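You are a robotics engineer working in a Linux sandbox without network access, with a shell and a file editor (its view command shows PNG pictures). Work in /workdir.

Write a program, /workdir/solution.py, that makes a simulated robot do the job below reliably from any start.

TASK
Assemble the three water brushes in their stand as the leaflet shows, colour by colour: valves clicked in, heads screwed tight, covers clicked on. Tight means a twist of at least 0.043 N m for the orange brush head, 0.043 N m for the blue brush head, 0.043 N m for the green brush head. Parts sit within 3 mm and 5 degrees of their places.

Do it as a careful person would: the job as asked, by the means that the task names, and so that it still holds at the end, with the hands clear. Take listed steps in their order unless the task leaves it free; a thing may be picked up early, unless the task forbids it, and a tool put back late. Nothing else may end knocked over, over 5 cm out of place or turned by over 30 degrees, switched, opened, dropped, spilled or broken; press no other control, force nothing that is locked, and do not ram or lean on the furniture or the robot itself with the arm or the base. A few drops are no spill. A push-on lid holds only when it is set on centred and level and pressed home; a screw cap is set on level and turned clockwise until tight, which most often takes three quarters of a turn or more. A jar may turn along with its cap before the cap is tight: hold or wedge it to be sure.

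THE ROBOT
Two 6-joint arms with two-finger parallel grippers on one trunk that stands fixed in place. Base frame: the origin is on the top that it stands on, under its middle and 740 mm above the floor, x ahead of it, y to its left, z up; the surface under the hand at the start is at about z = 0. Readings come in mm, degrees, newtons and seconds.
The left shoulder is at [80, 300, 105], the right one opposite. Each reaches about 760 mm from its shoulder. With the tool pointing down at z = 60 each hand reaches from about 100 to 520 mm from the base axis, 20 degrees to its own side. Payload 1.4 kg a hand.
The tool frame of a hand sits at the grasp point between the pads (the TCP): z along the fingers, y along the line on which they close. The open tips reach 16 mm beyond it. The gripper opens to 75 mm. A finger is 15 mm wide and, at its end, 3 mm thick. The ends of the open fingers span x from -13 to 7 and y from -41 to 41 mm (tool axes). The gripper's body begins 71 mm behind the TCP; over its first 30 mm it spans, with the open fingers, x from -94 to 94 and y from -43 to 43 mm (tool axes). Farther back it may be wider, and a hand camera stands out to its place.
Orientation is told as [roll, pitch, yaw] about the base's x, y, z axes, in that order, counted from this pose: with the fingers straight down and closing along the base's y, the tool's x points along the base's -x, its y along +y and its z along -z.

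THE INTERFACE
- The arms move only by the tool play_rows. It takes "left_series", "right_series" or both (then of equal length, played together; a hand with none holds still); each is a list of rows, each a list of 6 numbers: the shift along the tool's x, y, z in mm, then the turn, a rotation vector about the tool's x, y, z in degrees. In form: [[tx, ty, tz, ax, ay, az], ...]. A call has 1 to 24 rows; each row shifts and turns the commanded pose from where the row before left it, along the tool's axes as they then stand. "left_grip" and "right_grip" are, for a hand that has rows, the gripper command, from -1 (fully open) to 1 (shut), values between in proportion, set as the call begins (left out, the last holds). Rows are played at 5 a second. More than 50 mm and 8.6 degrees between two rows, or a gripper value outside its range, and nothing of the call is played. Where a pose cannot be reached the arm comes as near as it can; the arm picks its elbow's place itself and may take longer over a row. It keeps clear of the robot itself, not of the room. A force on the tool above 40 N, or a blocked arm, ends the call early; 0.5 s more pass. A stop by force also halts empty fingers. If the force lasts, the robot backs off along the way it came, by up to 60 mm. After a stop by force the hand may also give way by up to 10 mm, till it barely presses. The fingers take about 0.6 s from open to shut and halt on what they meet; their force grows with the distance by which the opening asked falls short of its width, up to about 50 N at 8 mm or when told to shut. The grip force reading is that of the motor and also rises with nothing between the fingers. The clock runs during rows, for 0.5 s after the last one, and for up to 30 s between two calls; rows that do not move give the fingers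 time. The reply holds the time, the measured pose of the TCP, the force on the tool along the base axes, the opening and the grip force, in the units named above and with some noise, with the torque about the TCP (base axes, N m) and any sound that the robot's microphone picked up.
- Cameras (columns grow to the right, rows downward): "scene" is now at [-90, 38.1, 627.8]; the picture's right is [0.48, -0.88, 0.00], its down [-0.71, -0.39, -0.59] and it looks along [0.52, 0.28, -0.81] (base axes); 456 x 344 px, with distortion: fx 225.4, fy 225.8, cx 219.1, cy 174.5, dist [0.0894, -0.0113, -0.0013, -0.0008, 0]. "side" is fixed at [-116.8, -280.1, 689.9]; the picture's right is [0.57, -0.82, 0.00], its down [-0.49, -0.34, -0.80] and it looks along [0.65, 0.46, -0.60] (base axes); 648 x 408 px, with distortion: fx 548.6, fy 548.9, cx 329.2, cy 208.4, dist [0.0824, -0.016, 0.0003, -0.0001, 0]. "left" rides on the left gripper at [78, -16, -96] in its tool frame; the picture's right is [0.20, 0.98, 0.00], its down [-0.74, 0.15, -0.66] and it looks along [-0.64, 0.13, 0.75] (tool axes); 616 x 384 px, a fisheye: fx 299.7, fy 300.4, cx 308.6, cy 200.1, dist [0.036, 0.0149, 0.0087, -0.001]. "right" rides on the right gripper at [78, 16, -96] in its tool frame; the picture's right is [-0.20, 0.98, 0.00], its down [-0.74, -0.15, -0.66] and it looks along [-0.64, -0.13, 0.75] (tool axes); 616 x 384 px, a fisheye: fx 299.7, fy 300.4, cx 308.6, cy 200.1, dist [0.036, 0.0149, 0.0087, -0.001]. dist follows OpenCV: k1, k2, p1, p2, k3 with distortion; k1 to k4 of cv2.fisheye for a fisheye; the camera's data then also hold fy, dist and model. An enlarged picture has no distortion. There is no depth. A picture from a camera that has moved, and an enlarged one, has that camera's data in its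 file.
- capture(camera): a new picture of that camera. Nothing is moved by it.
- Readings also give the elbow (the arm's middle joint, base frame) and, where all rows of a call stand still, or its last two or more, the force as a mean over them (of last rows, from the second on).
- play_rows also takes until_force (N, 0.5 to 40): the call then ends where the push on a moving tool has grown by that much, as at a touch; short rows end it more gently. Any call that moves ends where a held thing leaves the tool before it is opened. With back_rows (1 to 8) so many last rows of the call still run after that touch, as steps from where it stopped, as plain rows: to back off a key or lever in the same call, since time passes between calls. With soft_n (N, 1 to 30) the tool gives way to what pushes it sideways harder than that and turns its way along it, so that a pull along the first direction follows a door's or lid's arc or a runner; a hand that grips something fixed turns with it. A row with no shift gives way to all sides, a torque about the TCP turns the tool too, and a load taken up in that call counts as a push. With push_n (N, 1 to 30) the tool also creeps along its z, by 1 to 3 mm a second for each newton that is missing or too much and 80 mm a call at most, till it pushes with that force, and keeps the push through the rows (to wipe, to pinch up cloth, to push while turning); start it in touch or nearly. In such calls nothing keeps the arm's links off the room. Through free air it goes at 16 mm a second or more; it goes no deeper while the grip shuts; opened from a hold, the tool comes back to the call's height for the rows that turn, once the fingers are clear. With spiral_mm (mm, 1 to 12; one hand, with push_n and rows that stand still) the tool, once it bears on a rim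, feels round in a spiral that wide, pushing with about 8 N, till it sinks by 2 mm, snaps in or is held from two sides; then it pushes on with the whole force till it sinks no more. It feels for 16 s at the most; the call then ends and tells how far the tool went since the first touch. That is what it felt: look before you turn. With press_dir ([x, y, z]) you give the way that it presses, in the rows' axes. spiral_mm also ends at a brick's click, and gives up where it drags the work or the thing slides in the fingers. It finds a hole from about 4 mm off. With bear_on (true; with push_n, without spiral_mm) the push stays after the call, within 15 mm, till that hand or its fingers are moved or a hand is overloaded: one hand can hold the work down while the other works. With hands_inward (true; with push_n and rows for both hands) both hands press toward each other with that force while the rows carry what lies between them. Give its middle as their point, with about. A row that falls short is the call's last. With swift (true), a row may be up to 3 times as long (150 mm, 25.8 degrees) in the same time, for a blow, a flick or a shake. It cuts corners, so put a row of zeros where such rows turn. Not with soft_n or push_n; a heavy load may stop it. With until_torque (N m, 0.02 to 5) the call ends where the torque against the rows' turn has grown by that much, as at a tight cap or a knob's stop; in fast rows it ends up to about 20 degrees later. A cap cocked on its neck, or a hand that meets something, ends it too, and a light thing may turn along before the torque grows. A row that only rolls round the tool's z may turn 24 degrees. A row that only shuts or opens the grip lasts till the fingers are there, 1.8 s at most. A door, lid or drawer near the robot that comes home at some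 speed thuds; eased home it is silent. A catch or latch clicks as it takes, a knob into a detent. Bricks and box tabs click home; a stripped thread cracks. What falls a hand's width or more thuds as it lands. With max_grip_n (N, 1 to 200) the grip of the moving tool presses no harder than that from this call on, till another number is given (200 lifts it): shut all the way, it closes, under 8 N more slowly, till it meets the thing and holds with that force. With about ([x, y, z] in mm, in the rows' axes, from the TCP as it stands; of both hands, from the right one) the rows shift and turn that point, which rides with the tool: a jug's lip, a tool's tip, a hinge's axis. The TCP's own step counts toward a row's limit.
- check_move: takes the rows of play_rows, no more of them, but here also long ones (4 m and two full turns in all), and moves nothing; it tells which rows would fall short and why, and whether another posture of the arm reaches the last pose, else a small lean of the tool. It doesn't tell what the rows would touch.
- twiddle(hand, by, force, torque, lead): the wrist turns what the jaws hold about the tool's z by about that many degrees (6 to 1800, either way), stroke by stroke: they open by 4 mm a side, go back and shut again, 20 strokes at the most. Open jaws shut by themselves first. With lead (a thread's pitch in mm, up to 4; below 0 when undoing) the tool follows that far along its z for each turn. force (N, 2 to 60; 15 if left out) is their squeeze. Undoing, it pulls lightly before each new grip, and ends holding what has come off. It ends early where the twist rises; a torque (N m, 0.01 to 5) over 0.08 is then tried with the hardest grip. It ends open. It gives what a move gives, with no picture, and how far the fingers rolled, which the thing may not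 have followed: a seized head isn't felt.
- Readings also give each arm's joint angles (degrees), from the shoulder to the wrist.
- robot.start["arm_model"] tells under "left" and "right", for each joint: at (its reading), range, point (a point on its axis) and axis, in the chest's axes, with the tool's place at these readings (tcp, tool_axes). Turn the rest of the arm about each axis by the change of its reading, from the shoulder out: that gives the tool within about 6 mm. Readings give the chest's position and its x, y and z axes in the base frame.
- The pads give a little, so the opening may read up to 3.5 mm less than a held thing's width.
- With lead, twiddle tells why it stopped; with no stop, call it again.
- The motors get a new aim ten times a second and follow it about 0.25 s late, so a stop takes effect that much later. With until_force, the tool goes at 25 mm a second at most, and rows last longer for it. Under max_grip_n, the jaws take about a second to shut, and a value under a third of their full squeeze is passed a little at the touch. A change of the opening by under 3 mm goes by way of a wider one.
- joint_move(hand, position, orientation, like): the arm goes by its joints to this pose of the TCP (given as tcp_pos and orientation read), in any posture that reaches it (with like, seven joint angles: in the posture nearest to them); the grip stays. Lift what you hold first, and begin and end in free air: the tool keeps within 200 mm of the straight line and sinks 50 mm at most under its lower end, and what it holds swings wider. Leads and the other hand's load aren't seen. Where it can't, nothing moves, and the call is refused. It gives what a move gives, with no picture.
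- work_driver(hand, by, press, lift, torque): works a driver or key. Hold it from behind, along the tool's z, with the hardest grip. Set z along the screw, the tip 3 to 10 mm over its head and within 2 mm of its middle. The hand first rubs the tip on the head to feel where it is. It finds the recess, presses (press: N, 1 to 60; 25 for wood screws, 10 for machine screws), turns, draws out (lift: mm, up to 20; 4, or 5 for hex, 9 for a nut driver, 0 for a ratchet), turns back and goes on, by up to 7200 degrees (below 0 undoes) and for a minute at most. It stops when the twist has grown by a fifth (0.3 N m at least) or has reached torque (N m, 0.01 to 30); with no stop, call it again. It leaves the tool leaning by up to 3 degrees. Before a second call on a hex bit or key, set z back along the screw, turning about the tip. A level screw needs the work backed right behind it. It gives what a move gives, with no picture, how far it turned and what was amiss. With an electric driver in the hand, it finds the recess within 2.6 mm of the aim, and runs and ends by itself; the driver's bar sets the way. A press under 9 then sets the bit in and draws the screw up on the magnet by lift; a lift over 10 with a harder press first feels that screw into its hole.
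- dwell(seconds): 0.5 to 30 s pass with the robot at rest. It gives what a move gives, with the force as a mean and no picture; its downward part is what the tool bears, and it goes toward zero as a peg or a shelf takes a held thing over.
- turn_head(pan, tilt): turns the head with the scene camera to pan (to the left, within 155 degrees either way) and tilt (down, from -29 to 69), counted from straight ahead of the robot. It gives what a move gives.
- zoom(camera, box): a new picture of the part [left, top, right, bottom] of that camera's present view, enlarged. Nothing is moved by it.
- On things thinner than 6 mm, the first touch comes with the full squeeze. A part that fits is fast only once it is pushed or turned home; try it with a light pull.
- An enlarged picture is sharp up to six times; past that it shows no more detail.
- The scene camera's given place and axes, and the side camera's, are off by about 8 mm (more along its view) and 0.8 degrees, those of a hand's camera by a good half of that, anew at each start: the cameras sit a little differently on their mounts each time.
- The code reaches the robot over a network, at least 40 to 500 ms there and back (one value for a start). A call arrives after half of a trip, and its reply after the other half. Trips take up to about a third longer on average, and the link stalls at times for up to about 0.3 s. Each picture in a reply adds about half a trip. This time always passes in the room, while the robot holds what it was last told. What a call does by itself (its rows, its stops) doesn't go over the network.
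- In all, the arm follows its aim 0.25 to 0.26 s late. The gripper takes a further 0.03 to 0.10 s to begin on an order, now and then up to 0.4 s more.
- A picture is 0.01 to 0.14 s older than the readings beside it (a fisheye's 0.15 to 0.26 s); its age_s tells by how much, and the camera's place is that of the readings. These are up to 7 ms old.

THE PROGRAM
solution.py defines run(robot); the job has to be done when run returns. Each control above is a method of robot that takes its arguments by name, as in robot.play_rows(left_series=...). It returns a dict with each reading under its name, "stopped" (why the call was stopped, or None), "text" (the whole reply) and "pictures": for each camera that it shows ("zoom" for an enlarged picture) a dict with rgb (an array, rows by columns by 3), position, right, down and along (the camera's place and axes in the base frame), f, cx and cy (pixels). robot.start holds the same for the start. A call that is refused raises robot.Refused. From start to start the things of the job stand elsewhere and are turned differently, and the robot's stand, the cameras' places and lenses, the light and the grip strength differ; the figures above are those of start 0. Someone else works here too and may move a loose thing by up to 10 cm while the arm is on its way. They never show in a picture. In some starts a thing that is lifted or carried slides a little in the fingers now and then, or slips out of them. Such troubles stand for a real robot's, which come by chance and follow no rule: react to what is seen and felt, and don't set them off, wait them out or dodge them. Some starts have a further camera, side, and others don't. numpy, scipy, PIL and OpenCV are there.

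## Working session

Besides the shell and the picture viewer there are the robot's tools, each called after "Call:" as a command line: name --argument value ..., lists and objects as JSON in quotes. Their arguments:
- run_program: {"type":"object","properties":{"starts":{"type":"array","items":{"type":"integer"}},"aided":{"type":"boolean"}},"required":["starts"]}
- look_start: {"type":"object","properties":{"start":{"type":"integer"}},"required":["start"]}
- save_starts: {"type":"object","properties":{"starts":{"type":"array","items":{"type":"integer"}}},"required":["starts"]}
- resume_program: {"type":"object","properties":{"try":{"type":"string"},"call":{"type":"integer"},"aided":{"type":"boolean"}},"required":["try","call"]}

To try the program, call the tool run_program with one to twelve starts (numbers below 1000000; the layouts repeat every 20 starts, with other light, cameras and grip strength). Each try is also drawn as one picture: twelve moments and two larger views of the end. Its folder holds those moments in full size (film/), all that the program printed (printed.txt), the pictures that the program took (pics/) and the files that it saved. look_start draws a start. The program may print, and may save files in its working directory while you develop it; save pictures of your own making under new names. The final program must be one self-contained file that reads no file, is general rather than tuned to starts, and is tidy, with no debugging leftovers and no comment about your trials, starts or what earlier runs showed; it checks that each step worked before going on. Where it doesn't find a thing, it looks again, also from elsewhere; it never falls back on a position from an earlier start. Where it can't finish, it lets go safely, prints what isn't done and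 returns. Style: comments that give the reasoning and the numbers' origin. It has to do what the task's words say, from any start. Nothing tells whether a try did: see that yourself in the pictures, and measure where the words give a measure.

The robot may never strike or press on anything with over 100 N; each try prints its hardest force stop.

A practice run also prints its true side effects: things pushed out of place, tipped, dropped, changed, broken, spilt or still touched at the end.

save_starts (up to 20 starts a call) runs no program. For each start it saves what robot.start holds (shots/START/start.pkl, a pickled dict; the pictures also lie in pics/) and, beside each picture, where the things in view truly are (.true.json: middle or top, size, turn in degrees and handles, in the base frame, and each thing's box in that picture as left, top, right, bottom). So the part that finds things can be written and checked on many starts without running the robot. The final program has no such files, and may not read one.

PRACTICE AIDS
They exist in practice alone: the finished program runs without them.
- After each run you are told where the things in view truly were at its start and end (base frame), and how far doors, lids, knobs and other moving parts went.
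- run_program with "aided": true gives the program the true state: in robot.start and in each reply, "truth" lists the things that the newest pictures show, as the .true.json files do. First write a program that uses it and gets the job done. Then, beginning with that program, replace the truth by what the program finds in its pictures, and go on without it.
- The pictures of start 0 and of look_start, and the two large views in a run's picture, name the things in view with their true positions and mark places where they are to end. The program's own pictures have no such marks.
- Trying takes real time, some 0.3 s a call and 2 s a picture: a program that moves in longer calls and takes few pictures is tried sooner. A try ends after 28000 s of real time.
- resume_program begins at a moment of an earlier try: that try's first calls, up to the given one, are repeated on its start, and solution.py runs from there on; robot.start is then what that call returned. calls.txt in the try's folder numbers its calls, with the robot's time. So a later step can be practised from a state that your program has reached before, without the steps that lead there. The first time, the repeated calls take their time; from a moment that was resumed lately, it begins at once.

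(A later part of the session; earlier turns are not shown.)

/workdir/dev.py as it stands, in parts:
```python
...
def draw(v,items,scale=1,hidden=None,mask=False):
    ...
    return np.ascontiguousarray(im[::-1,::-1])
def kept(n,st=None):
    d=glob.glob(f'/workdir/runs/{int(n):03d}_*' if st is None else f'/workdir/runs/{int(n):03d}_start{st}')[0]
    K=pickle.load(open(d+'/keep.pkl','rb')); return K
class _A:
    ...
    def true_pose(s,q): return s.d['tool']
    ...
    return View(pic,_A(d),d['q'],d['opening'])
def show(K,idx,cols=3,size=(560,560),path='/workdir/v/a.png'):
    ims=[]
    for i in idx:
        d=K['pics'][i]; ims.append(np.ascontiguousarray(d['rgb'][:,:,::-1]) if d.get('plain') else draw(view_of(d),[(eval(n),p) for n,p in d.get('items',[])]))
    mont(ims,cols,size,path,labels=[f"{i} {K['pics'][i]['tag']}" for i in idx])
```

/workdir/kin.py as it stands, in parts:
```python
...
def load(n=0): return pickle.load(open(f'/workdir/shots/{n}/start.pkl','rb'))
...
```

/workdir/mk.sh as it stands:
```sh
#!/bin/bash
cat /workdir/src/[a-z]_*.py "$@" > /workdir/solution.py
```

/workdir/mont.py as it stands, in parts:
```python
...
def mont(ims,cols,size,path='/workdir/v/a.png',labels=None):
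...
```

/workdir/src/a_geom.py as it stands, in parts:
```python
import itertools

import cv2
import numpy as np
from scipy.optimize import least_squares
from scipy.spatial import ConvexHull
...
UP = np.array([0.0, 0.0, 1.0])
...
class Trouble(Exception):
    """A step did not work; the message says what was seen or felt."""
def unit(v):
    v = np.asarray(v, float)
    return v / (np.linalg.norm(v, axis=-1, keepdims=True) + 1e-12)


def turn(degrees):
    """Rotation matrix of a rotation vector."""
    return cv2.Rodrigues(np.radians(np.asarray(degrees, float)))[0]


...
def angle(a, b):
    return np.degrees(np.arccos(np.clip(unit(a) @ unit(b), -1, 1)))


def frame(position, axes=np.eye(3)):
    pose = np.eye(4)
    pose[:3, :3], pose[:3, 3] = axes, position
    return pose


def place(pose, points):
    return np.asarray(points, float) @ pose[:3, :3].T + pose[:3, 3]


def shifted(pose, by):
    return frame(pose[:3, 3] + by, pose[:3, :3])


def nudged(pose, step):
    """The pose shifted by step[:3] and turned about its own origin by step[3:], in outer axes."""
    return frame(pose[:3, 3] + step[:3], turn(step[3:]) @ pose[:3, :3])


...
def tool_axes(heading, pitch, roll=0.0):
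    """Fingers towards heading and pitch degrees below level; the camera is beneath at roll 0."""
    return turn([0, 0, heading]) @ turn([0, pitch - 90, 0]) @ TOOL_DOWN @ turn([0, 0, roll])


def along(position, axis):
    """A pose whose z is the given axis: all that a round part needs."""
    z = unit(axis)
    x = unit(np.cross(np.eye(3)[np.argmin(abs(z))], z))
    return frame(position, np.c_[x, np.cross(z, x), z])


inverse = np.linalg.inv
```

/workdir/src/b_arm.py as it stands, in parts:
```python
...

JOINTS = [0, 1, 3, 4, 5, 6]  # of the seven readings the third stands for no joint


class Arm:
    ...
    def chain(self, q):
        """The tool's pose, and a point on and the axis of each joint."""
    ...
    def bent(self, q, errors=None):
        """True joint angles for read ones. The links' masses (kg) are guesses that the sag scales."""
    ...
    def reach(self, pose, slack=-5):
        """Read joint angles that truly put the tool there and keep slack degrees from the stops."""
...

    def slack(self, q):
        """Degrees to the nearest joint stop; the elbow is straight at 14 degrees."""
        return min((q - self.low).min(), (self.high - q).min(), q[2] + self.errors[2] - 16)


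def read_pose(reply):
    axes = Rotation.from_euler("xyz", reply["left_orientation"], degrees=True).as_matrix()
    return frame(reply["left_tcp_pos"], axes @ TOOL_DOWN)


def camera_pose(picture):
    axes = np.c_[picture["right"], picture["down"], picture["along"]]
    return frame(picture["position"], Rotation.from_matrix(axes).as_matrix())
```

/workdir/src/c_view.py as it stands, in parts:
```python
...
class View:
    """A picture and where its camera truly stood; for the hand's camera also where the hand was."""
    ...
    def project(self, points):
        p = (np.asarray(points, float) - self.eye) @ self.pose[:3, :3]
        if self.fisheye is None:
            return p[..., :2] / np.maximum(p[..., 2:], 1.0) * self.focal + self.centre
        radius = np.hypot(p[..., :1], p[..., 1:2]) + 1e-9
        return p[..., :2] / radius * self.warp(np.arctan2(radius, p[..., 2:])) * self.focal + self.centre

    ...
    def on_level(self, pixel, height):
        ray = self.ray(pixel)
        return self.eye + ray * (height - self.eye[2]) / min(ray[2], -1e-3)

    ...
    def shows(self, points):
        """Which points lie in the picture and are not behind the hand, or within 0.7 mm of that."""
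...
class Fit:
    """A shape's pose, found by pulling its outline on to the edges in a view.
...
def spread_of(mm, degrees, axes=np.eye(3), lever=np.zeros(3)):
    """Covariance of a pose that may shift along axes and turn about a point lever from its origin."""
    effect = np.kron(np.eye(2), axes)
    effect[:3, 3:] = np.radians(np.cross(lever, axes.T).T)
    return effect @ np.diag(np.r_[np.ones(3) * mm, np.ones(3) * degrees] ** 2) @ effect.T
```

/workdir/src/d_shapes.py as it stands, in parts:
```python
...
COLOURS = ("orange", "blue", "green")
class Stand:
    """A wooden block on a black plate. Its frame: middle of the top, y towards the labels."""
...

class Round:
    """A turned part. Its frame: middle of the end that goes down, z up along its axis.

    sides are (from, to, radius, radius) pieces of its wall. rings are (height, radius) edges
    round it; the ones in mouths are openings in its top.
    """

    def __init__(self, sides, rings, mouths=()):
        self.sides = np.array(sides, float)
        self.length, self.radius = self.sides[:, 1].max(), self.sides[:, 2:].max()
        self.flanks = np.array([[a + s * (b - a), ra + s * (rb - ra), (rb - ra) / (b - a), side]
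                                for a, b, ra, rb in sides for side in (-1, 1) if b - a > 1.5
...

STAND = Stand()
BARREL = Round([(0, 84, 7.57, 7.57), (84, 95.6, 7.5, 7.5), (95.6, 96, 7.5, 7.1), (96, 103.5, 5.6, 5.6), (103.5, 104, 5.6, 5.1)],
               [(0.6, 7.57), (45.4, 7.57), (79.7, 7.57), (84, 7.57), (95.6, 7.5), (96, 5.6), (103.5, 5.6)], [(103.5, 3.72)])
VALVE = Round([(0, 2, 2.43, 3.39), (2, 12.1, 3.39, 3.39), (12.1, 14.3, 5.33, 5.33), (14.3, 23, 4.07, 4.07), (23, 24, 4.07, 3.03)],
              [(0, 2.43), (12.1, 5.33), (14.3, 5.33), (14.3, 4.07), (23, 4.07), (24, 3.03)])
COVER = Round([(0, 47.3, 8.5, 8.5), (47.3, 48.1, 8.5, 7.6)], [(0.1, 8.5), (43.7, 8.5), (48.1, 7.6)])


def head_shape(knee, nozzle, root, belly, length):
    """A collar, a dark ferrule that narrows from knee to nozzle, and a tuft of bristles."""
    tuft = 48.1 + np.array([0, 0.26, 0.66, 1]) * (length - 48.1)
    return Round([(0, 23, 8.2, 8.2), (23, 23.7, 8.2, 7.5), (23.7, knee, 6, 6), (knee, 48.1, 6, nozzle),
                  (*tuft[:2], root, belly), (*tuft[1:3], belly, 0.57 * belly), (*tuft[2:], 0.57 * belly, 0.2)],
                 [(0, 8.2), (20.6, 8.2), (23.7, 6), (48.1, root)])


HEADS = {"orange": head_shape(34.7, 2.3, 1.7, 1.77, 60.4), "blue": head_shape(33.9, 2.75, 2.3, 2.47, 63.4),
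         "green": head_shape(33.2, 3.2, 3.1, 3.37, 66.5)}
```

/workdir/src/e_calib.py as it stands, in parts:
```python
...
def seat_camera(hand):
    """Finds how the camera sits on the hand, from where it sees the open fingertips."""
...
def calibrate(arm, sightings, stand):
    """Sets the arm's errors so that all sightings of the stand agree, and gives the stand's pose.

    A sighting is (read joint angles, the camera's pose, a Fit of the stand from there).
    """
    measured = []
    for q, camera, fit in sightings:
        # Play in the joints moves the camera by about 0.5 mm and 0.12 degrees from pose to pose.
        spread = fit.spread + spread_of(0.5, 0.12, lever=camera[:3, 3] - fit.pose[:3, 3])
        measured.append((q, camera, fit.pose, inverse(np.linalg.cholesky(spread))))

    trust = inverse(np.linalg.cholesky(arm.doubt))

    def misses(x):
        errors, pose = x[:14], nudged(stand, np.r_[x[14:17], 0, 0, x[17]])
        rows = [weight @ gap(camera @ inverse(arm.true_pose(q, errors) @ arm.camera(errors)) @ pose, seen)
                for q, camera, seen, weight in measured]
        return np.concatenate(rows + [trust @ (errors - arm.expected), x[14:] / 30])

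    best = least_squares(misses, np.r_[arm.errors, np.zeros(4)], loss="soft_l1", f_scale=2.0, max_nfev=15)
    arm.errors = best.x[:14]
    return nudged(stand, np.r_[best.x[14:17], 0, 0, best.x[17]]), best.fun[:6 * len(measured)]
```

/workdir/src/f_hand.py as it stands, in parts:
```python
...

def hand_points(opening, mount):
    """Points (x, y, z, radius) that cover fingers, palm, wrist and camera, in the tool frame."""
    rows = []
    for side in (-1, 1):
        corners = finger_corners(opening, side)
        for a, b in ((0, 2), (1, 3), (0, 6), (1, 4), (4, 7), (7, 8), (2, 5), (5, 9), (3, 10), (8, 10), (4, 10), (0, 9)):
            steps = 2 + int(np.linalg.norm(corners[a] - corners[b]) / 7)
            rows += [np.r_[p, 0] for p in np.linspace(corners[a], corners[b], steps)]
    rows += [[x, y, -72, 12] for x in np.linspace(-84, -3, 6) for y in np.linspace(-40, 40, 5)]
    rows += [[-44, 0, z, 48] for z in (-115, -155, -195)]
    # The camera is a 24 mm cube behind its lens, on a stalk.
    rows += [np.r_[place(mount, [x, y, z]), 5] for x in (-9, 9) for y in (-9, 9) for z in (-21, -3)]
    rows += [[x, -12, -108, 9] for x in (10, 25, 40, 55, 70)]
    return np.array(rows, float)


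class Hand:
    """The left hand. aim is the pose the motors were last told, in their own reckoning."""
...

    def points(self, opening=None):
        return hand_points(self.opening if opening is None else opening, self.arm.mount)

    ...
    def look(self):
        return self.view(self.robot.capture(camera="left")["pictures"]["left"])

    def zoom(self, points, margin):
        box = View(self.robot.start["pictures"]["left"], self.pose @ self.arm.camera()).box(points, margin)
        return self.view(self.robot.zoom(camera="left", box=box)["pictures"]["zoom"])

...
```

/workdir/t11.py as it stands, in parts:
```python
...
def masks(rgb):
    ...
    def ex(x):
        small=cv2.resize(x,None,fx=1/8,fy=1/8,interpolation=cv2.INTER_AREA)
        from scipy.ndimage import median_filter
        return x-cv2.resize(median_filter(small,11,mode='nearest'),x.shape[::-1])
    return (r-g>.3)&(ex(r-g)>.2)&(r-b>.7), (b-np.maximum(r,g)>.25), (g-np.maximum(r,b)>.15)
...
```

```bash
cd /workdir && python - <<'E'
p='src/b_arm.py'; s=open(p).read()
a=s.index('    def slack(self'); b=s.index('def read_pose')
s=s[:a]+'''    def slack(self, q):
        """Degrees to the nearest joint stop, or mm of reach to spare before the elbow is straight.

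        The arm is 516 mm long and straight when the elbow reads 14 degrees.
        """
        spare = 516 * (1 - np.cos(np.radians(max(q[2] + self.errors[2] - 14, 0)) / 2))
        return min((q - self.low).min(), (self.high - q).min(), spare)

    def clearance(self, q, balls):
        """How far balls (x, y, z, radius) keep from the arm's own foot and upper arm."""
        foot, shoulder, elbow = self.chain(q)[1][:3]
        distances = []
        for a, b, radius in ((foot * [1, 1, 0], foot + 45 * UP, 62), (shoulder, elbow, 45)):
            share = np.clip((balls[:, :3] - a) @ (b - a) / ((b - a) @ (b - a)), 0, 1)
            distances.append(np.linalg.norm(balls[:, :3] - a - share[:, None] * (b - a), axis=1) - radius)
        return (np.min(distances, 0) - balls[:, 3]).min()

    def pressing(self, q, point, force):
        """The angles to ask for so that, standing at q, this point of the tool pushes with force."""
        tool, points, axes = self.chain(self.bent(q))
        torques = np.cross(axes, place(tool, point) - points) @ force / 1000
        return q + np.degrees(torques / STIFFNESS)

    def bearing(self, point):
        return np.degrees(np.arctan2(*(point - self.points[0])[1::-1]))


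'''+s[b:]
s=s.replace('''stands for no joint
''','''stands for no joint
STIFFNESS = np.array([80, 80, 80, 10, 10, 10.0])  # N m per radian, measured by pressing on the stand
''')
open(p,'w').write(s)
E
cat > src/g_room.py <<'E'
# ---------------------------------------------------------------- what stands where

class Thing:
    """A part of a brush. Its state goes from loose over held and set (on its place) to fast."""

    def __init__(self, colour, kind):
        self.colour, self.kind, self.state, self.pose = colour, kind, "loose", None
        self.shape = HEADS[colour] if kind is HEAD else kind.shape

    def __str__(self):
        return f"{self.colour} {self.kind.name}"


class Room:
    """What is known of the things on the board, and how they stand in the way."""

    def __init__(self):
        self.stand, self.holes = None, {}
        self.things = {(colour, kind): Thing(colour, kind) for kind in KINDS for colour in COLOURS}

    @property
    def floor(self):
        """The board's height; until the stand is found, that of the table with a 10 mm board on it."""
        return 10.0 if self.stand is None else self.stand[2, 3] - Stand.HEIGHT

    def hole(self, colour):
        return place(self.stand, self.holes[colour])

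    def set_stand(self, pose):
        """Notes the stand's pose, which is level, and takes along what is in it."""
        self.stand = frame(pose[:3, 3], turn([0, 0, np.degrees(np.arctan2(pose[1, 0], pose[0, 0]))]))
        for thing in self.things.values():
            if thing.state in ("set", "fast"):
                thing.pose = frame(self.hole(thing.colour) + thing.kind.home * UP)

    def lost(self):
        return [thing for thing in self.things.values() if thing.state == "loose" and thing.pose is None]

    def clearance(self, balls, apart=(), floor=None):
        """How far balls (x, y, z, radius) keep from the floor and from all but the things in apart."""
        at = balls[:, :3]
        # The hand keeps to its own half of the table: in the other half the leaflet leans away.
        distance = np.minimum(at[:, 2] - (self.floor if floor is None else floor), at[:, 1] - 5 + 0.3 * at[:, 2])
        if self.stand is not None:
            local = place(inverse(self.stand), at)
            for half, top in (((Stand.LENGTH / 2, Stand.WIDTH / 2), 0), (np.divide(Stand.PLATE, 2), -Stand.BLOCK)):
                distance = np.minimum(distance, outside(np.c_[abs(local[:, :2]) - half, local[:, 2] - top]))
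        for thing in self.things.values():
            if thing.pose is not None and thing not in apart:
                local, half = place(inverse(thing.pose), at), thing.shape.length / 2
                excess = np.c_[np.hypot(local[:, 0], local[:, 1]) - thing.shape.radius, abs(local[:, 2] - half) - half]
                distance = np.minimum(distance, outside(excess))
        return (distance - balls[:, 3]).min()

    def hiding(self, apart=(), also=()):
        """A test of which points are hidden from an eye, also by further (shape, pose) pairs."""
        blockers = [(t.shape, t.pose) for t in self.things.values() if t.pose is not None and t not in apart]

        def hidden(points, eye):
            blocked = np.zeros(len(points), bool)
            if self.stand is not None and STAND not in apart:
                back = inverse(self.stand)
                blocked = STAND.blocks(place(back, points), place(back, eye))
            for shape, pose in blockers + list(also):
                back = inverse(pose)
                blocked |= shape.blocks(place(back, points), place(back, eye), 0.8)
            return blocked
        return hidden


def outside(excess):
    """Distance to a box or cylinder, from how far each coordinate lies beyond it; below 0 inside."""
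    return np.linalg.norm(np.maximum(excess, 0), axis=1) + np.minimum(excess.max(1), 0)


def carried(pose, balls):
    return np.c_[place(pose, balls[:, :3]), balls[:, 3]]


def rising(arm, q):
    """Joint angles that raise the tool from q in steps of about 8 mm, straight up while that is in reach."""
    path = [q]
    for _ in range(20):
        q = path[-1]
        higher = arm.reach(shifted(arm.true_pose(q), 8 * UP), min(4, arm.slack(q)))
        path.append(np.r_[q[0], q[1] - 0.6, max(q[2] - 0.5, min(q[2], 30)), q[3:]] if higher is None else higher)
    return path


def route(arm, room, start, goal, balls, floor=None, margin=18.0):
    """Joint angles from start up, across and down to goal, no higher than keeps margin mm clear."""
    def clear(path, floor=None):
        placed = [carried(arm.true_pose(q), balls) for q in path]
        return min(min(room.clearance(at, floor=floor), arm.clearance(q, at)) for q, at in zip(path, placed))

    up, down = rising(arm, start), rising(arm, goal)
    least = min(margin, clear([start]) - 1), min(margin, clear([goal]) - 1)
    for a, b in sorted(itertools.product((0, 2, 5, 9, 14, 20), repeat=2), key=sum):
        widest = abs(down[b] - up[a]).max()
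        across = list(np.linspace(up[a], down[b], int(widest / 3) + 2)[1:])
        # A short step may stay as near to things as its ends are.
        if (clear(across, floor) >= min(margin, min(least) + widest / 2)
                and clear(up[:a + 1]) >= least[0] - 2 and clear(down[:b + 1]) >= least[1] - 2):
            return up[3:a:3] + up[a:a + 1] + across + down[:b][::3][::-1]
    raise Trouble("there is no clear way for the arm")


E
python - <<'E'
p='/workdir/src/d_shapes.py'; s=open(p).read()
s=s.replace('''> 0.12


class Round''','''> 0.12

    def blocks(self, points, eye):
        """Whether the block stands between points and eye, all in the stand's own frame."""
        corners = np.array([[-self.LENGTH / 2, -self.WIDTH / 2, -self.HEIGHT], [self.LENGTH / 2, self.WIDTH / 2, 0.5]])
        cuts = np.sort((corners[:, None] - points) / (eye - points + 1e-9), axis=0)
        return cuts[0].max(1).clip(0) < cuts[1].min(1).clip(max=1)


class Round''')
a=s.index('STAND = Stand()'); b=s.index('def head_shape')
s=s[:a]+s[b:]
s=s.rstrip()+'''
STAND = Stand()


@dataclass(eq=False)
class Kind:
    """What is alike in the three colours. Places along a part count from its foot, the end that goes down."""

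    name: str
    shape: Round
    paint: tuple     # its coloured stretch: from, to, radius
    width: float     # the opening that the gripper reads on it
    standing: tuple  # gripped standing: the lower fingertip corner's place, and how far short of the axis
    lying: float     # gripped lying: the place of the fingertip corner nearest to the foot
    rest: float      # the foot's height above the stand's top when it is merely set on
    home: float      # and when it is fast


# A lying barrel is gripped between its neck and the posts of its cradle, which end at 85 mm. A
# valve is gripped above its flange, and a head or cover low down, where it is steadiest.
BARREL = Kind("barrel", Round([(0, 84, 7.57, 7.57), (84, 95.6, 7.5, 7.5), (95.6, 96, 7.5, 7.1),
                               (96, 103.5, 5.6, 5.6), (103.5, 104, 5.6, 5.1)],
                              [(0.6, 7.57), (45.4, 7.57), (79.7, 7.57), (84, 7.57), (95.6, 7.5), (96, 5.6), (103.5, 5.6)],
                              [(103.5, 3.72)]),
              paint=(45.4, 96, 7.5), width=13.7, standing=(75, 5), lying=90.5, rest=-32, home=-32)
VALVE = Kind("valve", Round([(0, 2, 2.43, 3.39), (2, 12.1, 3.39, 3.39), (12.1, 14.3, 5.33, 5.33),
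                             (14.3, 23, 4.07, 4.07), (23, 24, 4.07, 3.03)],
                            [(0, 2.43), (12.1, 5.33), (14.3, 5.33), (14.3, 4.07), (23, 4.07), (24, 3.03)]),
             paint=(0, 24, 4.1), width=6.8, standing=(17, 2.5), lying=16, rest=67, home=60)
HEAD = Kind("head", None, paint=(0, 23.7, 8.2), width=15.2, standing=(6, 5), lying=7, rest=68.3, home=64)
COVER = Kind("cover", Round([(0, 47.3, 8.5, 8.5), (47.3, 48.1, 8.5, 7.6)], [(0.1, 8.5), (43.7, 8.5), (48.1, 7.6)]),
             paint=(0, 48, 8.5), width=15.6, standing=(14, 5), lying=18, rest=89, home=87.7)
KINDS = (BARREL, VALVE, HEAD, COVER)  # in the leaflet's order


'''
open(p,'w').write(s)
p='/workdir/src/a_geom.py'; s=open(p).read()
s=s.replace('import itertools\n','import itertools\nfrom dataclasses import dataclass\n').replace('from scipy.optimize','from scipy.ndimage import median_filter\nfrom scipy.optimize')
open(p,'w').write(s)
E
cat > src/h_find.py <<'E'
# ---------------------------------------------------------------- finding things by colour and shape

def colourfulness(view):
    """For each colour, how clearly each pixel has it: above 1 it counts as that colour."""
    red, green, blue = np.log(cv2.GaussianBlur(view.pixels, (0, 0), 0.7) + 10).transpose(2, 0, 1)
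    # Wood is orange too, so orange has to be redder than its surroundings.
    coarse = median_filter(cv2.resize(red - green, (24, 24), interpolation=cv2.INTER_AREA), 9, mode="reflect")
    redder = red - green - cv2.resize(coarse, tuple(view.size))
    return {"orange": np.minimum(np.minimum(redder / 0.2, (red - green) / 0.3), (red - blue) / 0.7),
            "blue": (blue - np.maximum(red, green)) / 0.2, "green": (green - np.maximum(red, blue)) / 0.13}


def blobs(view, level):
    """Each patch of a kit colour that could lie at this height: (colour, its pixels, its place)."""
    found = []
    for colour, strength in colourfulness(view).items():
        mask = cv2.morphologyEx((strength > 1).astype(np.uint8), cv2.MORPH_OPEN, np.ones((2, 2)))
        # Print and the white band split a barrel's colour by up to 5 mm, seen from 300 mm.
        bridge = cv2.getStructuringElement(cv2.MORPH_ELLIPSE, (int(view.focal[0] / 120) * 2 + 1,) * 2)
        count, labels = cv2.connectedComponents(cv2.morphologyEx(mask, cv2.MORPH_CLOSE, bridge))
        for label in range(1, count):
            pixels = np.argwhere(labels == label)[:, ::-1]
            at = view.on_level(pixels.mean(0), level)
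            distance = np.linalg.norm(at - view.eye)
            # From a valve's end to somewhat more than a cover's side, in square mm.
            if distance < 650 and 25 < len(pixels) * (distance / view.focal[0]) ** 2 < 2000:
                found.append((colour, pixels, at))
    return found


def find_stand(view, level):
    """A Fit of the stand, or None. Two of its labels, long patches in line, give the guess."""
    labels, guesses = [], []
    for colour, pixels, at in blobs(view, level):
        outline = np.array([view.on_level(p, level) for p in cv2.convexHull(pixels.astype(np.int32))[:, 0]])
        labels.append((colour, at, outline))
    for (colour, a, outline_a), (other, b, outline_b) in itertools.permutations(labels, 2):
        way, holes = unit(b - a), np.linalg.norm(b - a) / Stand.PITCH
        axes = np.c_[way, np.cross(UP, way), UP]
        sizes = np.array([np.ptp(outline @ axes, axis=0) for outline in (outline_a, outline_b)])
        if colour != other and sizes[:, 0].max() > 18 and sizes[:, 1].max() < 15:
            for middle in {1: (-0.5, 0.5), 2: (0,)}.get(round(holes), ()):
                guesses.append(frame((a + b) / 2 + axes @ [middle * Stand.PITCH, -Stand.LABEL, 0], axes))
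    fits = [Fit(view, STAND, guess, spread_of([6, 6, 12], 3)) for guess in guesses[:40]]
    return max((fit for fit in fits if fit.support > 0.7), key=lambda fit: fit.support, default=None)


def read_labels(sightings):
    """Which hole belongs to which colour, by the labels as all (view, stand pose) pairs show them."""
    votes = np.zeros((3, 3))
    for view, pose in sightings:
        strength, labels = colourfulness(view), place(pose, Stand.HOLES + [0, Stand.LABEL, 0])
        for k in np.flatnonzero(view.shows(labels)):
            column, row = view.project(labels[k]).round().astype(int)
            votes[k] += [strength[colour][row, column] > 1 for colour in COLOURS]
    if sorted(votes.argmax(1)) != [0, 1, 2] or votes.max(1).min() == 0:
        raise Trouble("the stand's labels can't be read")
    return {COLOURS[colour]: hole for colour, hole in zip(votes.argmax(1), Stand.HOLES)}


def overlap(view, pixels, pose, paint):
    """How well a coloured stretch of a part at this pose covers just these pixels, from 0 to 1."""
    around = np.linspace(0, 2 * np.pi, 12, endpoint=False)
    rims = [[paint[2] * np.cos(t), paint[2] * np.sin(t), h] for h in paint[:2] for t in around]
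    corner = pixels.min(0)
    hull = cv2.convexHull((view.project(place(pose, rims)) - corner).round().astype(np.int32))
    covered = cv2.fillConvexPoly(np.zeros(np.ptp(pixels, axis=0)[::-1] + 1, np.uint8), hull, 1)
    shared = covered[pixels[:, 1] - corner[1], pixels[:, 0] - corner[0]].sum()
    return shared / max(len(pixels) + cv2.contourArea(hull) - shared, len(pixels))


def recognise(view, room, thing, pixels):
    """The best (score, Fit) for these coloured pixels being this thing, standing or lying."""
    low, high, radius = thing.kind.paint
    lying = [(turn([0, 0, yaw])[:, 0], thing.kind.paint) for yaw in range(0, 360, 15)]
    # A standing valve's lower half is in its strip.
    standing = [] if thing.kind is BARREL else [(UP, (12 if thing.kind is VALVE else low, high, radius))]
    guesses = []
    for axis, paint in standing + lying:
        middle = (paint[0] + paint[1]) / 2
        centre = view.on_level(pixels.mean(0), room.floor + (middle if axis is UP else radius + 2))
        pose = along(centre - middle * axis, axis)
        guesses.append((overlap(view, pixels, pose, paint), axis is UP, pose, paint))
    ranked = sorted(guesses[len(standing):], key=lambda guess: -guess[0])
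    opposite = max((g for g in ranked if g[2][:3, 2] @ ranked[0][2][:3, 2] < -0.9), key=lambda guess: guess[0])
    best = 0.0, None
    for share, upright, pose, paint in guesses[:len(standing)] + [ranked[0], opposite]:
        if share > 0.35:
            # What lies may lie in a cradle, on the board or beside it: that shifts it along the sight line.
            sight = np.r_[unit(pose[:3, 3] - view.eye) * (2 if upright else 7), 0, 0, 0]
            spread = spread_of([3, 3, 1], 0.5 if upright else [2, 2, 7], lever=pose[:3, 2] * (paint[0] + paint[1]) / 2)
            fit = Fit(view, thing.shape, pose, spread + np.outer(sight, sight), veil(room, thing, pose))
            best = max(best, (fit.support * np.sqrt(overlap(view, pixels, fit.pose, paint)), fit), key=lambda b: b[0])
    return best


def stands(pose):
    return pose[2, 2] > 0.9


def veil(room, thing, pose, also=()):
    """A test of which points of a thing at about this pose can't be seen."""
    hidden = room.hiding([thing], also)
    if thing.kind is VALVE and stands(pose):
        return lambda points, eye: hidden(points, eye) | (points[:, 2] < pose[2, 3] + 12)
    return hidden


E
cat > src/i_eyes.py <<'E'
# ---------------------------------------------------------------- looking round

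TALLEST = 70.0  # no loose part stands higher above the board
# Where to look, spread over the left arm's half of the table: (x, y), and the hand's heading
# counted from the arm's bearing. Each round looks from another side.
LOOKOUTS = [((x, y), heading) for heading, y in ((0, 190), (-55, 130), (35, 260)) for x in (480, 330, 210, 680)]
# Views of the stand that set each joint quite differently: heading as above, pitch, roll, distance.
CALIBRATION = [(6, 66, 0, 240), (-39, 60, 0, 230), (56, 58, 0, 230), (-64, 45, 180, 260),
               (-59, 58, 0, 220), (16, 45, 0, 250), (-14, 55, 45, 230), (11, 50, -50, 240)]


class Scout:
    """Finds the stand and the parts with the hand's camera, which is the one that can get close."""

    def __init__(self, hand, room):
        self.hand, self.arm, self.room = hand, hand.arm, room

    def go_and_see(self, target, heading, stances):
        """A wide view of the target from the first (pitch, roll, distance) that is safe, or None."""
        camera, balls, floor = self.arm.camera(), self.hand.balls(), self.room.floor + TALLEST
        for pitch, roll, distance in stances:
            axes = tool_axes(self.arm.bearing(target) + heading, pitch, roll)
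            # 18 degrees below the picture's middle, the camera looks past the fingertips.
            sight = axes @ camera[:3, :3] @ turn([18, 0, 0]) @ UP
            pose = frame(target - distance * sight - axes @ camera[:3, 3], axes)
            q, placed = self.arm.reach(pose, 2), carried(pose, balls)
            if q is not None and min(self.room.clearance(placed, floor=floor), self.arm.clearance(q, placed)) > 25:
                try:
                    path = route(self.arm, self.room, self.hand.q, q, balls, floor, 22)
                except Trouble:
                    continue
                self.hand.follow(path)
                return self.hand.look()
        return None

    def views(self, lookouts):
        """Wide views of these places, each from as steeply above as the wrist allows."""
        for (x, y), heading in lookouts:
            stances = [(pitch, 0, distance) for pitch in range(100, 40, -8) for distance in (290, 340, 400)]
            view = self.go_and_see(np.array([x, y, self.room.floor + 20]), heading, stances)
            if view is not None:
                yield view

    def find_stand(self):
        for view in self.views(LOOKOUTS):
            fit = find_stand(view, self.room.floor + Stand.HEIGHT)
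            if fit is not None:
                self.room.set_stand(fit.pose)
                return view, fit
        raise Trouble("the stand is nowhere to be seen")

    def calibrate(self):
        """Finds the stand, and from views all round it the arm's errors and the holes' colours."""
        seat_camera(self.hand)
        view, fit = self.find_stand()
        sightings, seen = [(self.hand.q, view.pose, fit)], [(view, fit.pose)]
        self.room.set_stand(calibrate(self.arm, sightings, self.room.stand))
        for heading, pitch, roll, distance in CALIBRATION:
            view = self.go_and_see(self.room.stand[:3, 3], heading, [(pitch, roll, distance + more) for more in (0, 30)])
            fit = view and Fit(view, STAND, self.room.stand, spread_of(12, 3))
            if fit and fit.support > 0.75:
                sightings.append((self.hand.q, view.pose, fit))
                seen.append((view, fit.pose))
                self.room.set_stand(calibrate(self.arm, sightings, self.room.stand))
        if len(sightings) < 5:
            raise Trouble("the stand was seen from too few sides to calibrate the arm")
        self.room.holes = read_labels(seen)

    def known(self, view, colour, pixels):
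        """Whether these pixels belong to a label of the stand or to a thing whose place is known."""
        ray = view.ray(pixels.mean(0))
        points = [self.room.hole(colour) + self.room.stand[:3, :3] @ [0, Stand.LABEL + 4, z] for z in (0, -15)]
        for thing in self.room.things.values():
            if thing.colour == colour and thing.pose is not None:
                points += [place(thing.pose, h * UP) for h in np.linspace(*thing.kind.paint[:2], 5)]
        return np.linalg.norm(np.cross(np.array(points) - view.eye, ray), axis=1).min() < 11

    def identify(self, view):
        """Notes each lost thing that this enlarged view shows, those in front first."""
        for colour, pixels, _ in sorted(blobs(view, self.room.floor + 15), key=lambda b: np.linalg.norm(b[2] - view.eye)):
            cut_off = pixels.min() == 0 or (pixels.max(0) == view.size - 1).any()
            if not cut_off and not self.known(view, colour, pixels):
                trials = [(*recognise(view, self.room, self.room.things[colour, kind], pixels), kind) for kind in KINDS]
                score, fit, kind = max(trials, key=lambda trial: trial[0])
                if score > 0.6 and self.room.things[colour, kind] in self.room.lost():
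                    self.room.things[colour, kind].pose = fit.pose

    def find_parts(self, first=()):
        """Looks for the lost things, first at these places, till they are all found."""
        for wide in self.views(list(first) + LOOKOUTS):
            looked_at = []
            for colour, pixels, at in blobs(wide, self.room.floor + 15):
                wanted = any(thing.colour == colour for thing in self.room.lost())
                if wanted and not self.known(wide, colour, pixels) and all(np.linalg.norm(at - a) > 25 for a in looked_at):
                    looked_at.append(at)
                    self.identify(self.hand.zoom(at[None], 80))
            if not self.room.lost():
                return


E
python - <<'E'
p='/workdir/src/e_calib.py'; s=open(p).read()
s=s.replace("    return nudged(stand, np.r_[best.x[14:17], 0, 0, best.x[17]]), best.fun[:6 * len(measured)]","    return nudged(stand, np.r_[best.x[14:17], 0, 0, best.x[17]])")
open(p,'w').write(s)
p='/workdir/src/f_hand.py'; s=open(p).read()
s=s.replace('hand_points','hand_balls').replace('def points(','def balls(').replace('"""Points (x, y, z, radius)','"""Balls (x, y, z, radius)')
open(p,'w').write(s)
E
cat > src/z_dev.py <<'E'
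import pickle,base64,copy,time,sys
np.set_printoptions(precision=2,suppress=True,linewidth=200)
LOG=open('log.txt','w')
def P(*a): print(*a,file=LOG,flush=True)
KEEP=[]; PICS=open('pics.pkl','wb')
_note=Hand.note
def note(s,r):
    _note(s,r)
    extra=[l for l in r['text'].split('\n') if l and not l.startswith(('time_s','left_','right_','chest','head pan','left joints allow'))]
    P('   .',getattr(s.robot,'n',0),r['time_s'],r['stopped'] or '',s.pose[:3,3].round(1),'lead',(s.aim[:3,3]-np.array(r['left_tcp_pos'])).round(0) if hasattr(s,'aim') else '','F',r['left_contact_force'],'g',r['left_opening'],' | '.join(extra)[:300])
Hand.note=note
SHAPES=dict({'STAND':STAND},**{k.name.upper()+'.shape':k.shape for k in KINDS},**{f'HEADS[{c!r}]':h for c,h in HEADS.items()})
def flush():
    while KEEP: pickle.dump(KEEP.pop(0),PICS)
    PICS.flush()
_view=Hand.view; COUNT=[0]
def view(s,picture):
    v=_view(s,picture); flush(); v.id=COUNT[0]; COUNT[0]+=1
    f=sys._getframe(2)
    v.rec=dict(jpg=cv2.imencode('.jpg',v.rgb,[1,93])[1],focal=v.focal,centre=v.centre,fisheye=v.fisheye,q=s.q,opening=s.opening,pose=v.pose,tool=v.tool,tag=f.f_code.co_name,items=[],floor=ROOM[0].floor,stand=ROOM[0].stand)
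    KEEP.append(v.rec); P('pic',v.id,v.rec['tag']); return v
Hand.view=view
_fit=Fit.__init__
def fit(s,view,shape,guess,*a,**k):
    _fit(s,view,shape,guess,*a,**k); name=next((n for n,x in SHAPES.items() if x is shape),None); who=sys._getframe(1).f_code.co_name
    if name and hasattr(view,'rec') and (who not in('recognise','<listcomp>') or s.support>.7):
        view.rec['items'].append((name,s.pose)); view.rec['tag']+=f' {s.support:.2f}'
        P('   fit',who,name,f'{s.support:.2f}','at',s.pose[:3,3].round(1),'axis',s.pose[:3,2],'moved',(s.pose[:3,3]-guess[:3,3]).round(1))
Fit.__init__=fit
ROOM=[None]; _room=Room.__init__
def room(s): _room(s); ROOM[0]=s
Room.__init__=room
class Counted:
    def __init__(s,r): s.r=r; s.n=0; s.start=r.start; s.Refused=r.Refused
    def __getattr__(s,k):
        def f(**a):
            s.n+=1; return getattr(s.r,k)(**a)
        return f
E
cat > x12.py <<'E'
def run(robot):
    robot=Counted(robot); room=Room(); hand=Hand(robot); sc=Scout(hand,room)
    try:
        t0=time.process_time(); sc.calibrate(); P('CAL',hand.arm.errors,room.stand[:3,3],room.holes,time.process_time()-t0)
        sc.find_parts(); W=frame([485,180,49])@inverse(room.stand)
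        if room.stand[0,0]<0: P('FLIPPED')
        for t in room.things.values(): P('THING',t,None if t.pose is None else ((W@t.pose)[:3,3].round(1),t.pose[:3,2]))
        P('END',COUNT,time.process_time()-t0)
    finally: flush()
E
python - <<'E'
p='/workdir/dev.py'; s=open(p).read()
a=s.index('def kept'); b=s.index('def show')
s=s[:a]+'''def kept(n):
    d=glob.glob(f'/workdir/runs/{int(n):03d}_*')[0]; out=[]
    with open(d+'/pics.pkl','rb') as f:
        try:
            while True: out.append(pickle.load(f))
        except (EOFError,pickle.UnpicklingError): pass
    return out
def view_of(d):
    pic=dict(rgb=cv2.imdecode(d['jpg'],1),f=d['focal'][0],fy=d['focal'][1],cx=d['centre'][0],cy=d['centre'][1])
    if d['fisheye'] is not None: pic.update(model='fisheye',dist=d['fisheye'])
    return View(pic,d['pose'],d['tool'],d['opening'])
def show(K,idx,cols=4,size=(440,440),path='/workdir/v/a.png'):
    if isinstance(K,int): K=kept(K)
    idx=[i%len(K) for i in idx]
    mont([draw(view_of(K[i]),[(eval(n),p) for n,p in K[i]['items']]) for i in idx],cols,size,path,labels=[f"{i} {K[i]['tag']}" for i in idx])
'''
open(p,'w').write(s)
E
./mk.sh x12.py; python - <<'E'
from dev import *
import time
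s=load(0)
class R: start=s
h=Hand(R); room=Room(); sc=Scout(h,room)
def follow(path): h.q=path[-1]
h.follow=follow; h.look=lambda: 1
for (x,y),hd in LOOKOUTS:
    t=time.time(); v=list(sc.views([((x,y),hd)])); c=h.pose@h.arm.camera(); d=np.array([x,y,30])-c[:3,3]
    print(x,y,hd,v,h.q.round(),h.pose[:3,3].round(),'dist',np.linalg.norm(d).round(),'down',round(90-angle(d,-UP)),round(time.time()-t,2))
room.set_stand(frame([485,180,49]))
for hd,p,r,d in CALIBRATION: print(hd,p,r,d,sc.go_and_see(room.stand[:3,3],hd,[(p,r,d),(p,r,d+30)]),h.q.round(),h.pose[:3,3].round())
E
```

```text
480 190 0 [1] [16. 19. 67. 80. 90.  1.] [407. 202. 187.] dist 290.0 down 53 0.05
330 190 0 [1] [ 24. -13. 100.  78.  90.   2.] [259. 212. 187.] dist 290.0 down 53 0.06
210 190 0 [] [ 24. -13. 100.  78.  90.   2.] [259. 212. 187.] dist 241.0 down 74 0.02
680 190 0 [1] [11. 42. 39. 67. 90.  1.] [566. 203. 161.] dist 290.0 down 37 0.06
480 130 -55 [1] [  2.  22.  69.  79.  61. -72.] [448. 240. 161.] dist 290.0 down 37 0.06
330 130 -55 [1] [ 21.   1.  87.  85.  77. -66.] [319. 204. 187.] dist 290.0 down 53 0.05
210 130 -55 [] [ 21.   1.  87.  85.  77. -66.] [319. 204. 187.] dist 302.0 down 50 0.02
680 130 -55 [] [ 21.   1.  87.  85.  77. -66.] [319. 204. 187.] dist 478.0 down 29 0.01
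480 260 35 [1] [13. 22. 62. 85. 99. 41.] [419. 217. 187.] dist 290.0 down 53 0.07
330 260 35 [1] [ 21. -11.  98.  82. 100.  46.] [267. 221. 187.] dist 290.0 down 53 0.06
210 260 35 [] [ 21. -11.  98.  82. 100.  46.] [267. 221. 187.] dist 253.0 down 66 0.01
680 260 35 [1] [ 18.  43.  43.  66. 118.  43.] [571. 186. 143.] dist 290.0 down 29 0.05
6 66 0 240 1 [18. 11. 85. 59. 93.  7.] [421. 188. 157.]
-39 60 0 230 1 [  5.  14.  85.  60.  67. -46.] [445. 234. 143.]
56 58 0 230 1 [ 31.  23.  72.  72. 120.  68.] [433. 133. 141.]
-64 45 180 260 1 [-16.  32.  72.  81.  45.  82.] [474. 265. 166.]
-59 58 0 220 1 [  2.  25.  72.  72.  60. -70.] [467. 240. 135.]
16 45 0 250 1 [ 28. -12. 121.  29. 110.  21.] [377. 176. 130.]
-14 55 45 230 1 [ 14.  -4. 109.  39.  81. -58.] [424. 222. 138.]
11 50 -50 240 1 [ 18. -10. 118.  32.  99.  61.] [399. 174. 140.]
```

```bash
cd /workdir && cat > t12.py <<'E'
from dev import *
s=load(0)
class R: start=s
h=Hand(R); room=Room(); arm=h.arm; cam=arm.camera(); balls=h.balls()
for tgt in ([210,190,30],[210,100,30],[230,290,30],[330,190,30],[480,190,30],[680,190,30],[720,100,30]):
    tgt=np.array(tgt,float); out=[]
    for hd in range(-180,180,20):
        for p in range(90,29,-10):
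            for r in (0,90,-90,180):
                for d in (260,320):
                    A=tool_axes(arm.bearing(tgt)+hd,p,r); sight=A@cam[:3,:3]@turn([18,0,0])@UP
                    pose=frame(tgt-d*sight-A@cam[:3,3],A); q=arm.reach(pose,2)
                    if q is None: continue
                    pl=carried(pose,balls)
                    if min(room.clearance(pl,floor=80),arm.clearance(q,pl))>25: out.append((round(90-angle(sight,-UP)),hd,p,r,d,round(np.degrees(np.arctan2(sight[1],sight[0]))),round(arm.slack(q))))
    print(tgt,len(out)); print('  ',sorted(out)[::-1][:22])
E
python t12.py
```

```text
[210. 190.  30.] 20
   [(67, 20, 80, -90, 260, 62, 3), (67, 0, 80, -90, 260, 42, 4), (67, -20, 80, -90, 260, 22, 4), (67, -40, 80, -90, 260, 2, 3), (63, 40, 80, 90, 260, -55, 3), (63, 20, 80, 90, 260, -75, 4), (63, 0, 80, 90, 260, -95, 3), (63, 0, 70, -90, 260, 22, 7), (63, -20, 80, 90, 260, -115, 2), (63, -20, 70, -90, 260, 2, 6), (63, -40, 70, -90, 260, -18, 4), (57, 40, 80, 0, 260, 12, 4), (57, 20, 80, 0, 260, -8, 5), (57, 20, 70, 90, 260, -61, 5), (57, 0, 70, 90, 260, -81, 6), (57, -20, 80, 0, 260, -48, 5), (57, -40, 80, 0, 260, -68, 3), (47, 40, 70, 0, 260, 10, 4), (47, 20, 70, 0, 260, -10, 8), (47, -40, 70, 0, 260, -70, 4)]
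[210. 100.  30.] 84
   [(85, 60, 70, 180, 260, -114, 6), (85, 40, 70, 180, 260, -134, 4), (85, -40, 70, 180, 260, 146, 5), (85, -60, 70, 180, 260, 126, 6), (81, 60, 60, 180, 260, -25, 6), (81, 40, 60, 180, 260, -45, 11), (81, -40, 60, 180, 260, -125, 12), (81, -60, 60, 180, 260, -145, 6), (76, 80, 80, 180, 260, -133, 2), (76, 60, 80, 180, 260, -153, 5), (76, -60, 80, 180, 260, 87, 5), (76, -80, 80, 180, 260, 67, 2), (72, 60, 50, 180, 260, -8, 4), (72, 40, 50, 180, 260, -28, 9), (72, -40, 50, 180, 260, -108, 11), (72, -60, 50, 180, 260, -128, 5), (67, 20, 80, -90, 260, 45, 9), (67, 0, 80, -90, 260, 25, 10), (67, -20, 80, -90, 260, 5, 10), (67, -40, 80, -90, 260, -15, 8), (67, -60, 80, -90, 260, -35, 5), (67, -80, 80, -90, 260, -55, 2)]
[230. 290.  30.] 6
   [(67, 0, 80, -90, 260, 75, 2), (67, -20, 80, -90, 260, 55, 2), (63, 0, 70, -90, 260, 55, 4), (63, -20, 70, -90, 260, 35, 3), (57, 20, 80, 0, 260, 25, 3), (47, 20, 70, 0, 260, 23, 5)]
[330. 190.  30.] 106
   [(85, 80, 70, 180, 260, -63, 2), (85, 60, 70, 180, 260, -83, 9), (85, -60, 70, 180, 260, 157, 9), (81, 60, 60, 180, 260, 6, 10), (81, 40, 60, 180, 320, -14, 4), (81, 40, 60, 180, 260, -14, 10), (81, -40, 60, 180, 320, -94, 5), (81, -40, 60, 180, 260, -94, 11), (81, -60, 60, 180, 260, -114, 10), (76, 80, 80, 180, 260, -102, 3), (76, 60, 80, 180, 260, -122, 6), (76, -60, 80, 180, 260, 118, 6), (76, -80, 80, 180, 260, 98, 3), (72, 60, 50, 180, 260, 23, 9), (72, 40, 50, 180, 320, 3, 2), (72, 40, 50, 180, 260, 3, 20), (72, -40, 50, 180, 320, -77, 4), (72, -40, 50, 180, 260, -77, 21), (72, -60, 50, 180, 260, -97, 9), (67, 20, 80, -90, 260, 76, 9), (67, 0, 80, -90, 260, 56, 12), (67, -20, 80, -90, 260, 36, 11)]
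[480. 190.  30.] 106
   [(85, 60, 70, 180, 260, -75, 7), (85, -60, 70, 180, 260, 165, 6), (81, 60, 60, 180, 260, 13, 13), (81, -60, 60, 180, 260, -107, 12), (72, 60, 50, 180, 260, 30, 17), (72, 40, 50, 180, 320, 10, 2), (72, -40, 50, 180, 320, -70, 4), (72, -60, 50, 180, 260, -90, 16), (67, 20, 80, -90, 260, 83, 7), (67, 0, 80, -90, 260, 63, 7), (67, -20, 80, -90, 260, 43, 5), (63, 20, 80, 90, 260, -53, 6), (63, 20, 70, -90, 320, 63, 2), (63, 20, 70, -90, 260, 63, 7), (63, 0, 80, 90, 260, -73, 9), (63, 0, 70, -90, 320, 43, 14), (63, 0, 70, -90, 260, 43, 26), (63, -20, 80, 90, 260, -93, 8), (63, -20, 70, -90, 320, 23, 11), (63, -20, 70, -90, 260, 23, 23), (63, -40, 70, -90, 320, 3, 3), (63, -40, 70, -90, 260, 3, 15)]
[680. 190.  30.] 42
   [(57, 20, 60, -90, 260, 55, 7), (57, 0, 60, -90, 320, 35, 10), (57, 0, 60, -90, 260, 35, 19), (49, 20, 60, 90, 320, -26, 13), (49, 20, 60, 90, 260, -26, 6), (49, 20, 50, -90, 320, 46, 4), (49, 0, 60, 90, 320, -46, 24), (49, 0, 60, 90, 260, -46, 28), (49, 0, 50, -90, 320, 26, 28), (49, -20, 60, 90, 320, -66, 3), (49, -20, 60, 90, 260, -66, 7), (49, -20, 50, -90, 320, 6, 41), (49, -40, 50, -90, 320, -14, 6), (41, 40, 50, 90, 320, -1, 17), (41, 20, 50, 90, 320, -21, 45), (41, 20, 40, -90, 320, 40, 4), (41, 0, 50, 90, 320, -41, 28), (41, 0, 40, -90, 320, 20, 28), (41, -20, 50, 90, 320, -61, 3), (41, -20, 40, -90, 320, 0, 51), (41, -40, 40, -90, 320, -20, 38), (37, 20, 60, 0, 320, 16, 2)]
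[720. 100.  30.] 20
   [(49, 0, 50, -90, 320, 19, 28), (49, -20, 50, -90, 320, -1, 17), (41, 20, 50, 90, 320, -27, 33), (41, 0, 50, 90, 320, -47, 28), (41, 0, 40, -90, 320, 14, 28), (41, -20, 50, 90, 320, -67, 4), (41, -20, 40, -90, 320, -6, 50), (41, -40, 40, -90, 320, -26, 8), (32, 20, 40, 90, 320, -24, 51), (32, 0, 40, 90, 320, -44, 28), (32, -20, 40, 90, 320, -64, 5), (27, 20, 50, 0, 320, 8, 21), (27, 0, 50, 0, 320, -12, 44), (27, 0, 50, 0, 260, -12, 17), (27, -20, 50, 0, 320, -32, 30), (27, -20, 50, 0, 260, -32, 3), (17, 20, 40, 0, 320, 8, 62), (17, 0, 40, 0, 320, -12, 72), (17, -20, 40, 0, 320, -32, 64), (17, -40, 40, 0, 320, -52, 20)]
```

```bash
cd /workdir && python - <<'E'
p='/workdir/src/i_eyes.py'; s=open(p).read()
a=s.index('# Where to look'); b=s.index('# Views of the stand')
s=s[:a]+'''# Where to look, spread over the left arm's half of the table: x, y, and from which side (1 is left).
LOOKOUTS = [(x, y, side) for y, side in ((180, 1), (260, -1), (80, 1)) for x in (480, 330, 220, 680)]
'''+s[b:]
s=s.replace("heading as above, pitch, roll, distance.","heading (from the arm's bearing),\n# pitch, roll and distance.")
a=s.index('    def go_and_see'); b=s.index('    def find_stand')
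s=s[:a]+'''    def sight(self, axes):
        """The way the camera sees past the fingertips, 18 degrees below the picture's middle."""
        return axes @ self.arm.camera()[:3, :3] @ turn([18, 0, 0]) @ UP

    def go_and_see(self, target, stances):
        """A wide view of the target from the first (tool axes, distance) that is safe, or None."""
        balls, floor = self.hand.balls(), self.room.floor + TALLEST
        for axes, distance in stances:
            pose = frame(target - distance * self.sight(axes) - axes @ self.arm.camera()[:3, 3], axes)
            q, placed = self.arm.reach(pose, 4), carried(pose, balls)
            if q is not None and min(self.room.clearance(placed, floor=floor), self.arm.clearance(q, placed)) > 25:
                path = route(self.arm, self.room, self.hand.q, q, balls, floor, 22)
                if path is not None:
                    self.hand.follow(path)
                    return self.hand.look()
        return None

    def views(self, lookouts):
        """Wide views of these places, each from as steeply above as the wrist allows."""
        for x, y, side in lookouts:
            target = np.array([x, y, self.room.floor + 20])
            stances = [(tool_axes(self.arm.bearing(target) - side * heading, pitch, roll), distance)
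                       for heading in (0, 20, 40, 60) for pitch in (80, 70, 60, 50)
                       for roll in (0, 90, -90, 180) for distance in (265, 320)]
            view = self.go_and_see(target, sorted(stances, key=lambda stance: round(self.sight(stance[0])[2], 1)))
            if view is not None:
                yield view

'''+s[b:]
s=s.replace('''            view = self.go_and_see(self.room.stand[:3, 3], heading, [(pitch, roll, distance + more) for more in (0, 30)])
''','''            middle = self.room.stand[:3, 3]
            axes = tool_axes(self.arm.bearing(middle) + heading, pitch, roll)
            view = self.go_and_see(middle, [(axes, distance), (axes, distance + 30)])
''')
open(p,'w').write(s)
p='/workdir/src/g_room.py'; s=open(p).read()
s=s.replace('''    raise Trouble("there is no clear way for the arm")''','''    return None''').replace("no higher than keeps margin mm clear.","no higher than keeps margin mm clear, or None.")
open(p,'w').write(s)
E
./mk.sh x12.py; python - <<'E'
from dev import *
import time
s=load(0)
class R: start=s
h=Hand(R); room=Room(); sc=Scout(h,room)
def follow(path): h.q=path[-1]
h.follow=follow; h.look=lambda: 1
for (x,y,hd) in LOOKOUTS:
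    t=time.time(); v=list(sc.views([(x,y,hd)])); c=h.pose@h.arm.camera(); d=np.array([x,y,30])-c[:3,3]
    print(x,y,hd,v,h.q.round(),h.pose[:3,3].round(),'dist',np.linalg.norm(d).round(),'down',round(90-angle(d,-UP)),round(time.time()-t,2))
E
```

```text
480 180 1 [1] [ -0.  27.  63.  83.  71. 104.] [478. 208. 177.] dist 265.0 down 85 0.13
330 180 1 [1] [-11. -18. 119.  70.  61. 107.] [311. 229. 170.] dist 265.0 down 81 0.08
220 180 1 [1] [ 29. -28. 113.  83.  89.  83.] [189. 173. 176.] dist 265.0 down 67 0.08
680 180 1 [1] [ 13.  39.  51.  59.  91. -88.] [608. 219. 155.] dist 265.0 down 49 0.11
480 260 -1 [1] [  22.   21.   72.   81.  109. -104.] [460. 240. 177.] dist 265.0 down 85 0.07
330 260 -1 [1] [  47.  -24.  122.   74.  119. -103.] [283. 237. 170.] dist 265.0 down 81 0.08
220 260 -1 [] [  47.  -24.  122.   74.  119. -103.] [283. 237. 170.] dist 271.0 down 75 0.1
680 260 -1 [1] [  6.  36.  56.  56.  91. -88.] [604. 289. 155.] dist 265.0 down 49 0.07
480 80 1 [1] [  6.  33.  60.  80.  60. 100.] [483. 133. 170.] dist 265.0 down 81 0.15
330 80 1 [1] [  9.  -7.  98.  77.  62. 113.] [328. 140. 224.] dist 320.0 down 81 0.09
220 80 1 [1] [ -4. -40. 125.  83.  51. 106.] [203. 171. 211.] dist 320.0 down 72 0.06
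680 80 1 [1] [ 22.  51.  30.  68.  91. -88.] [615. 129. 155.] dist 265.0 down 49 0.09
```

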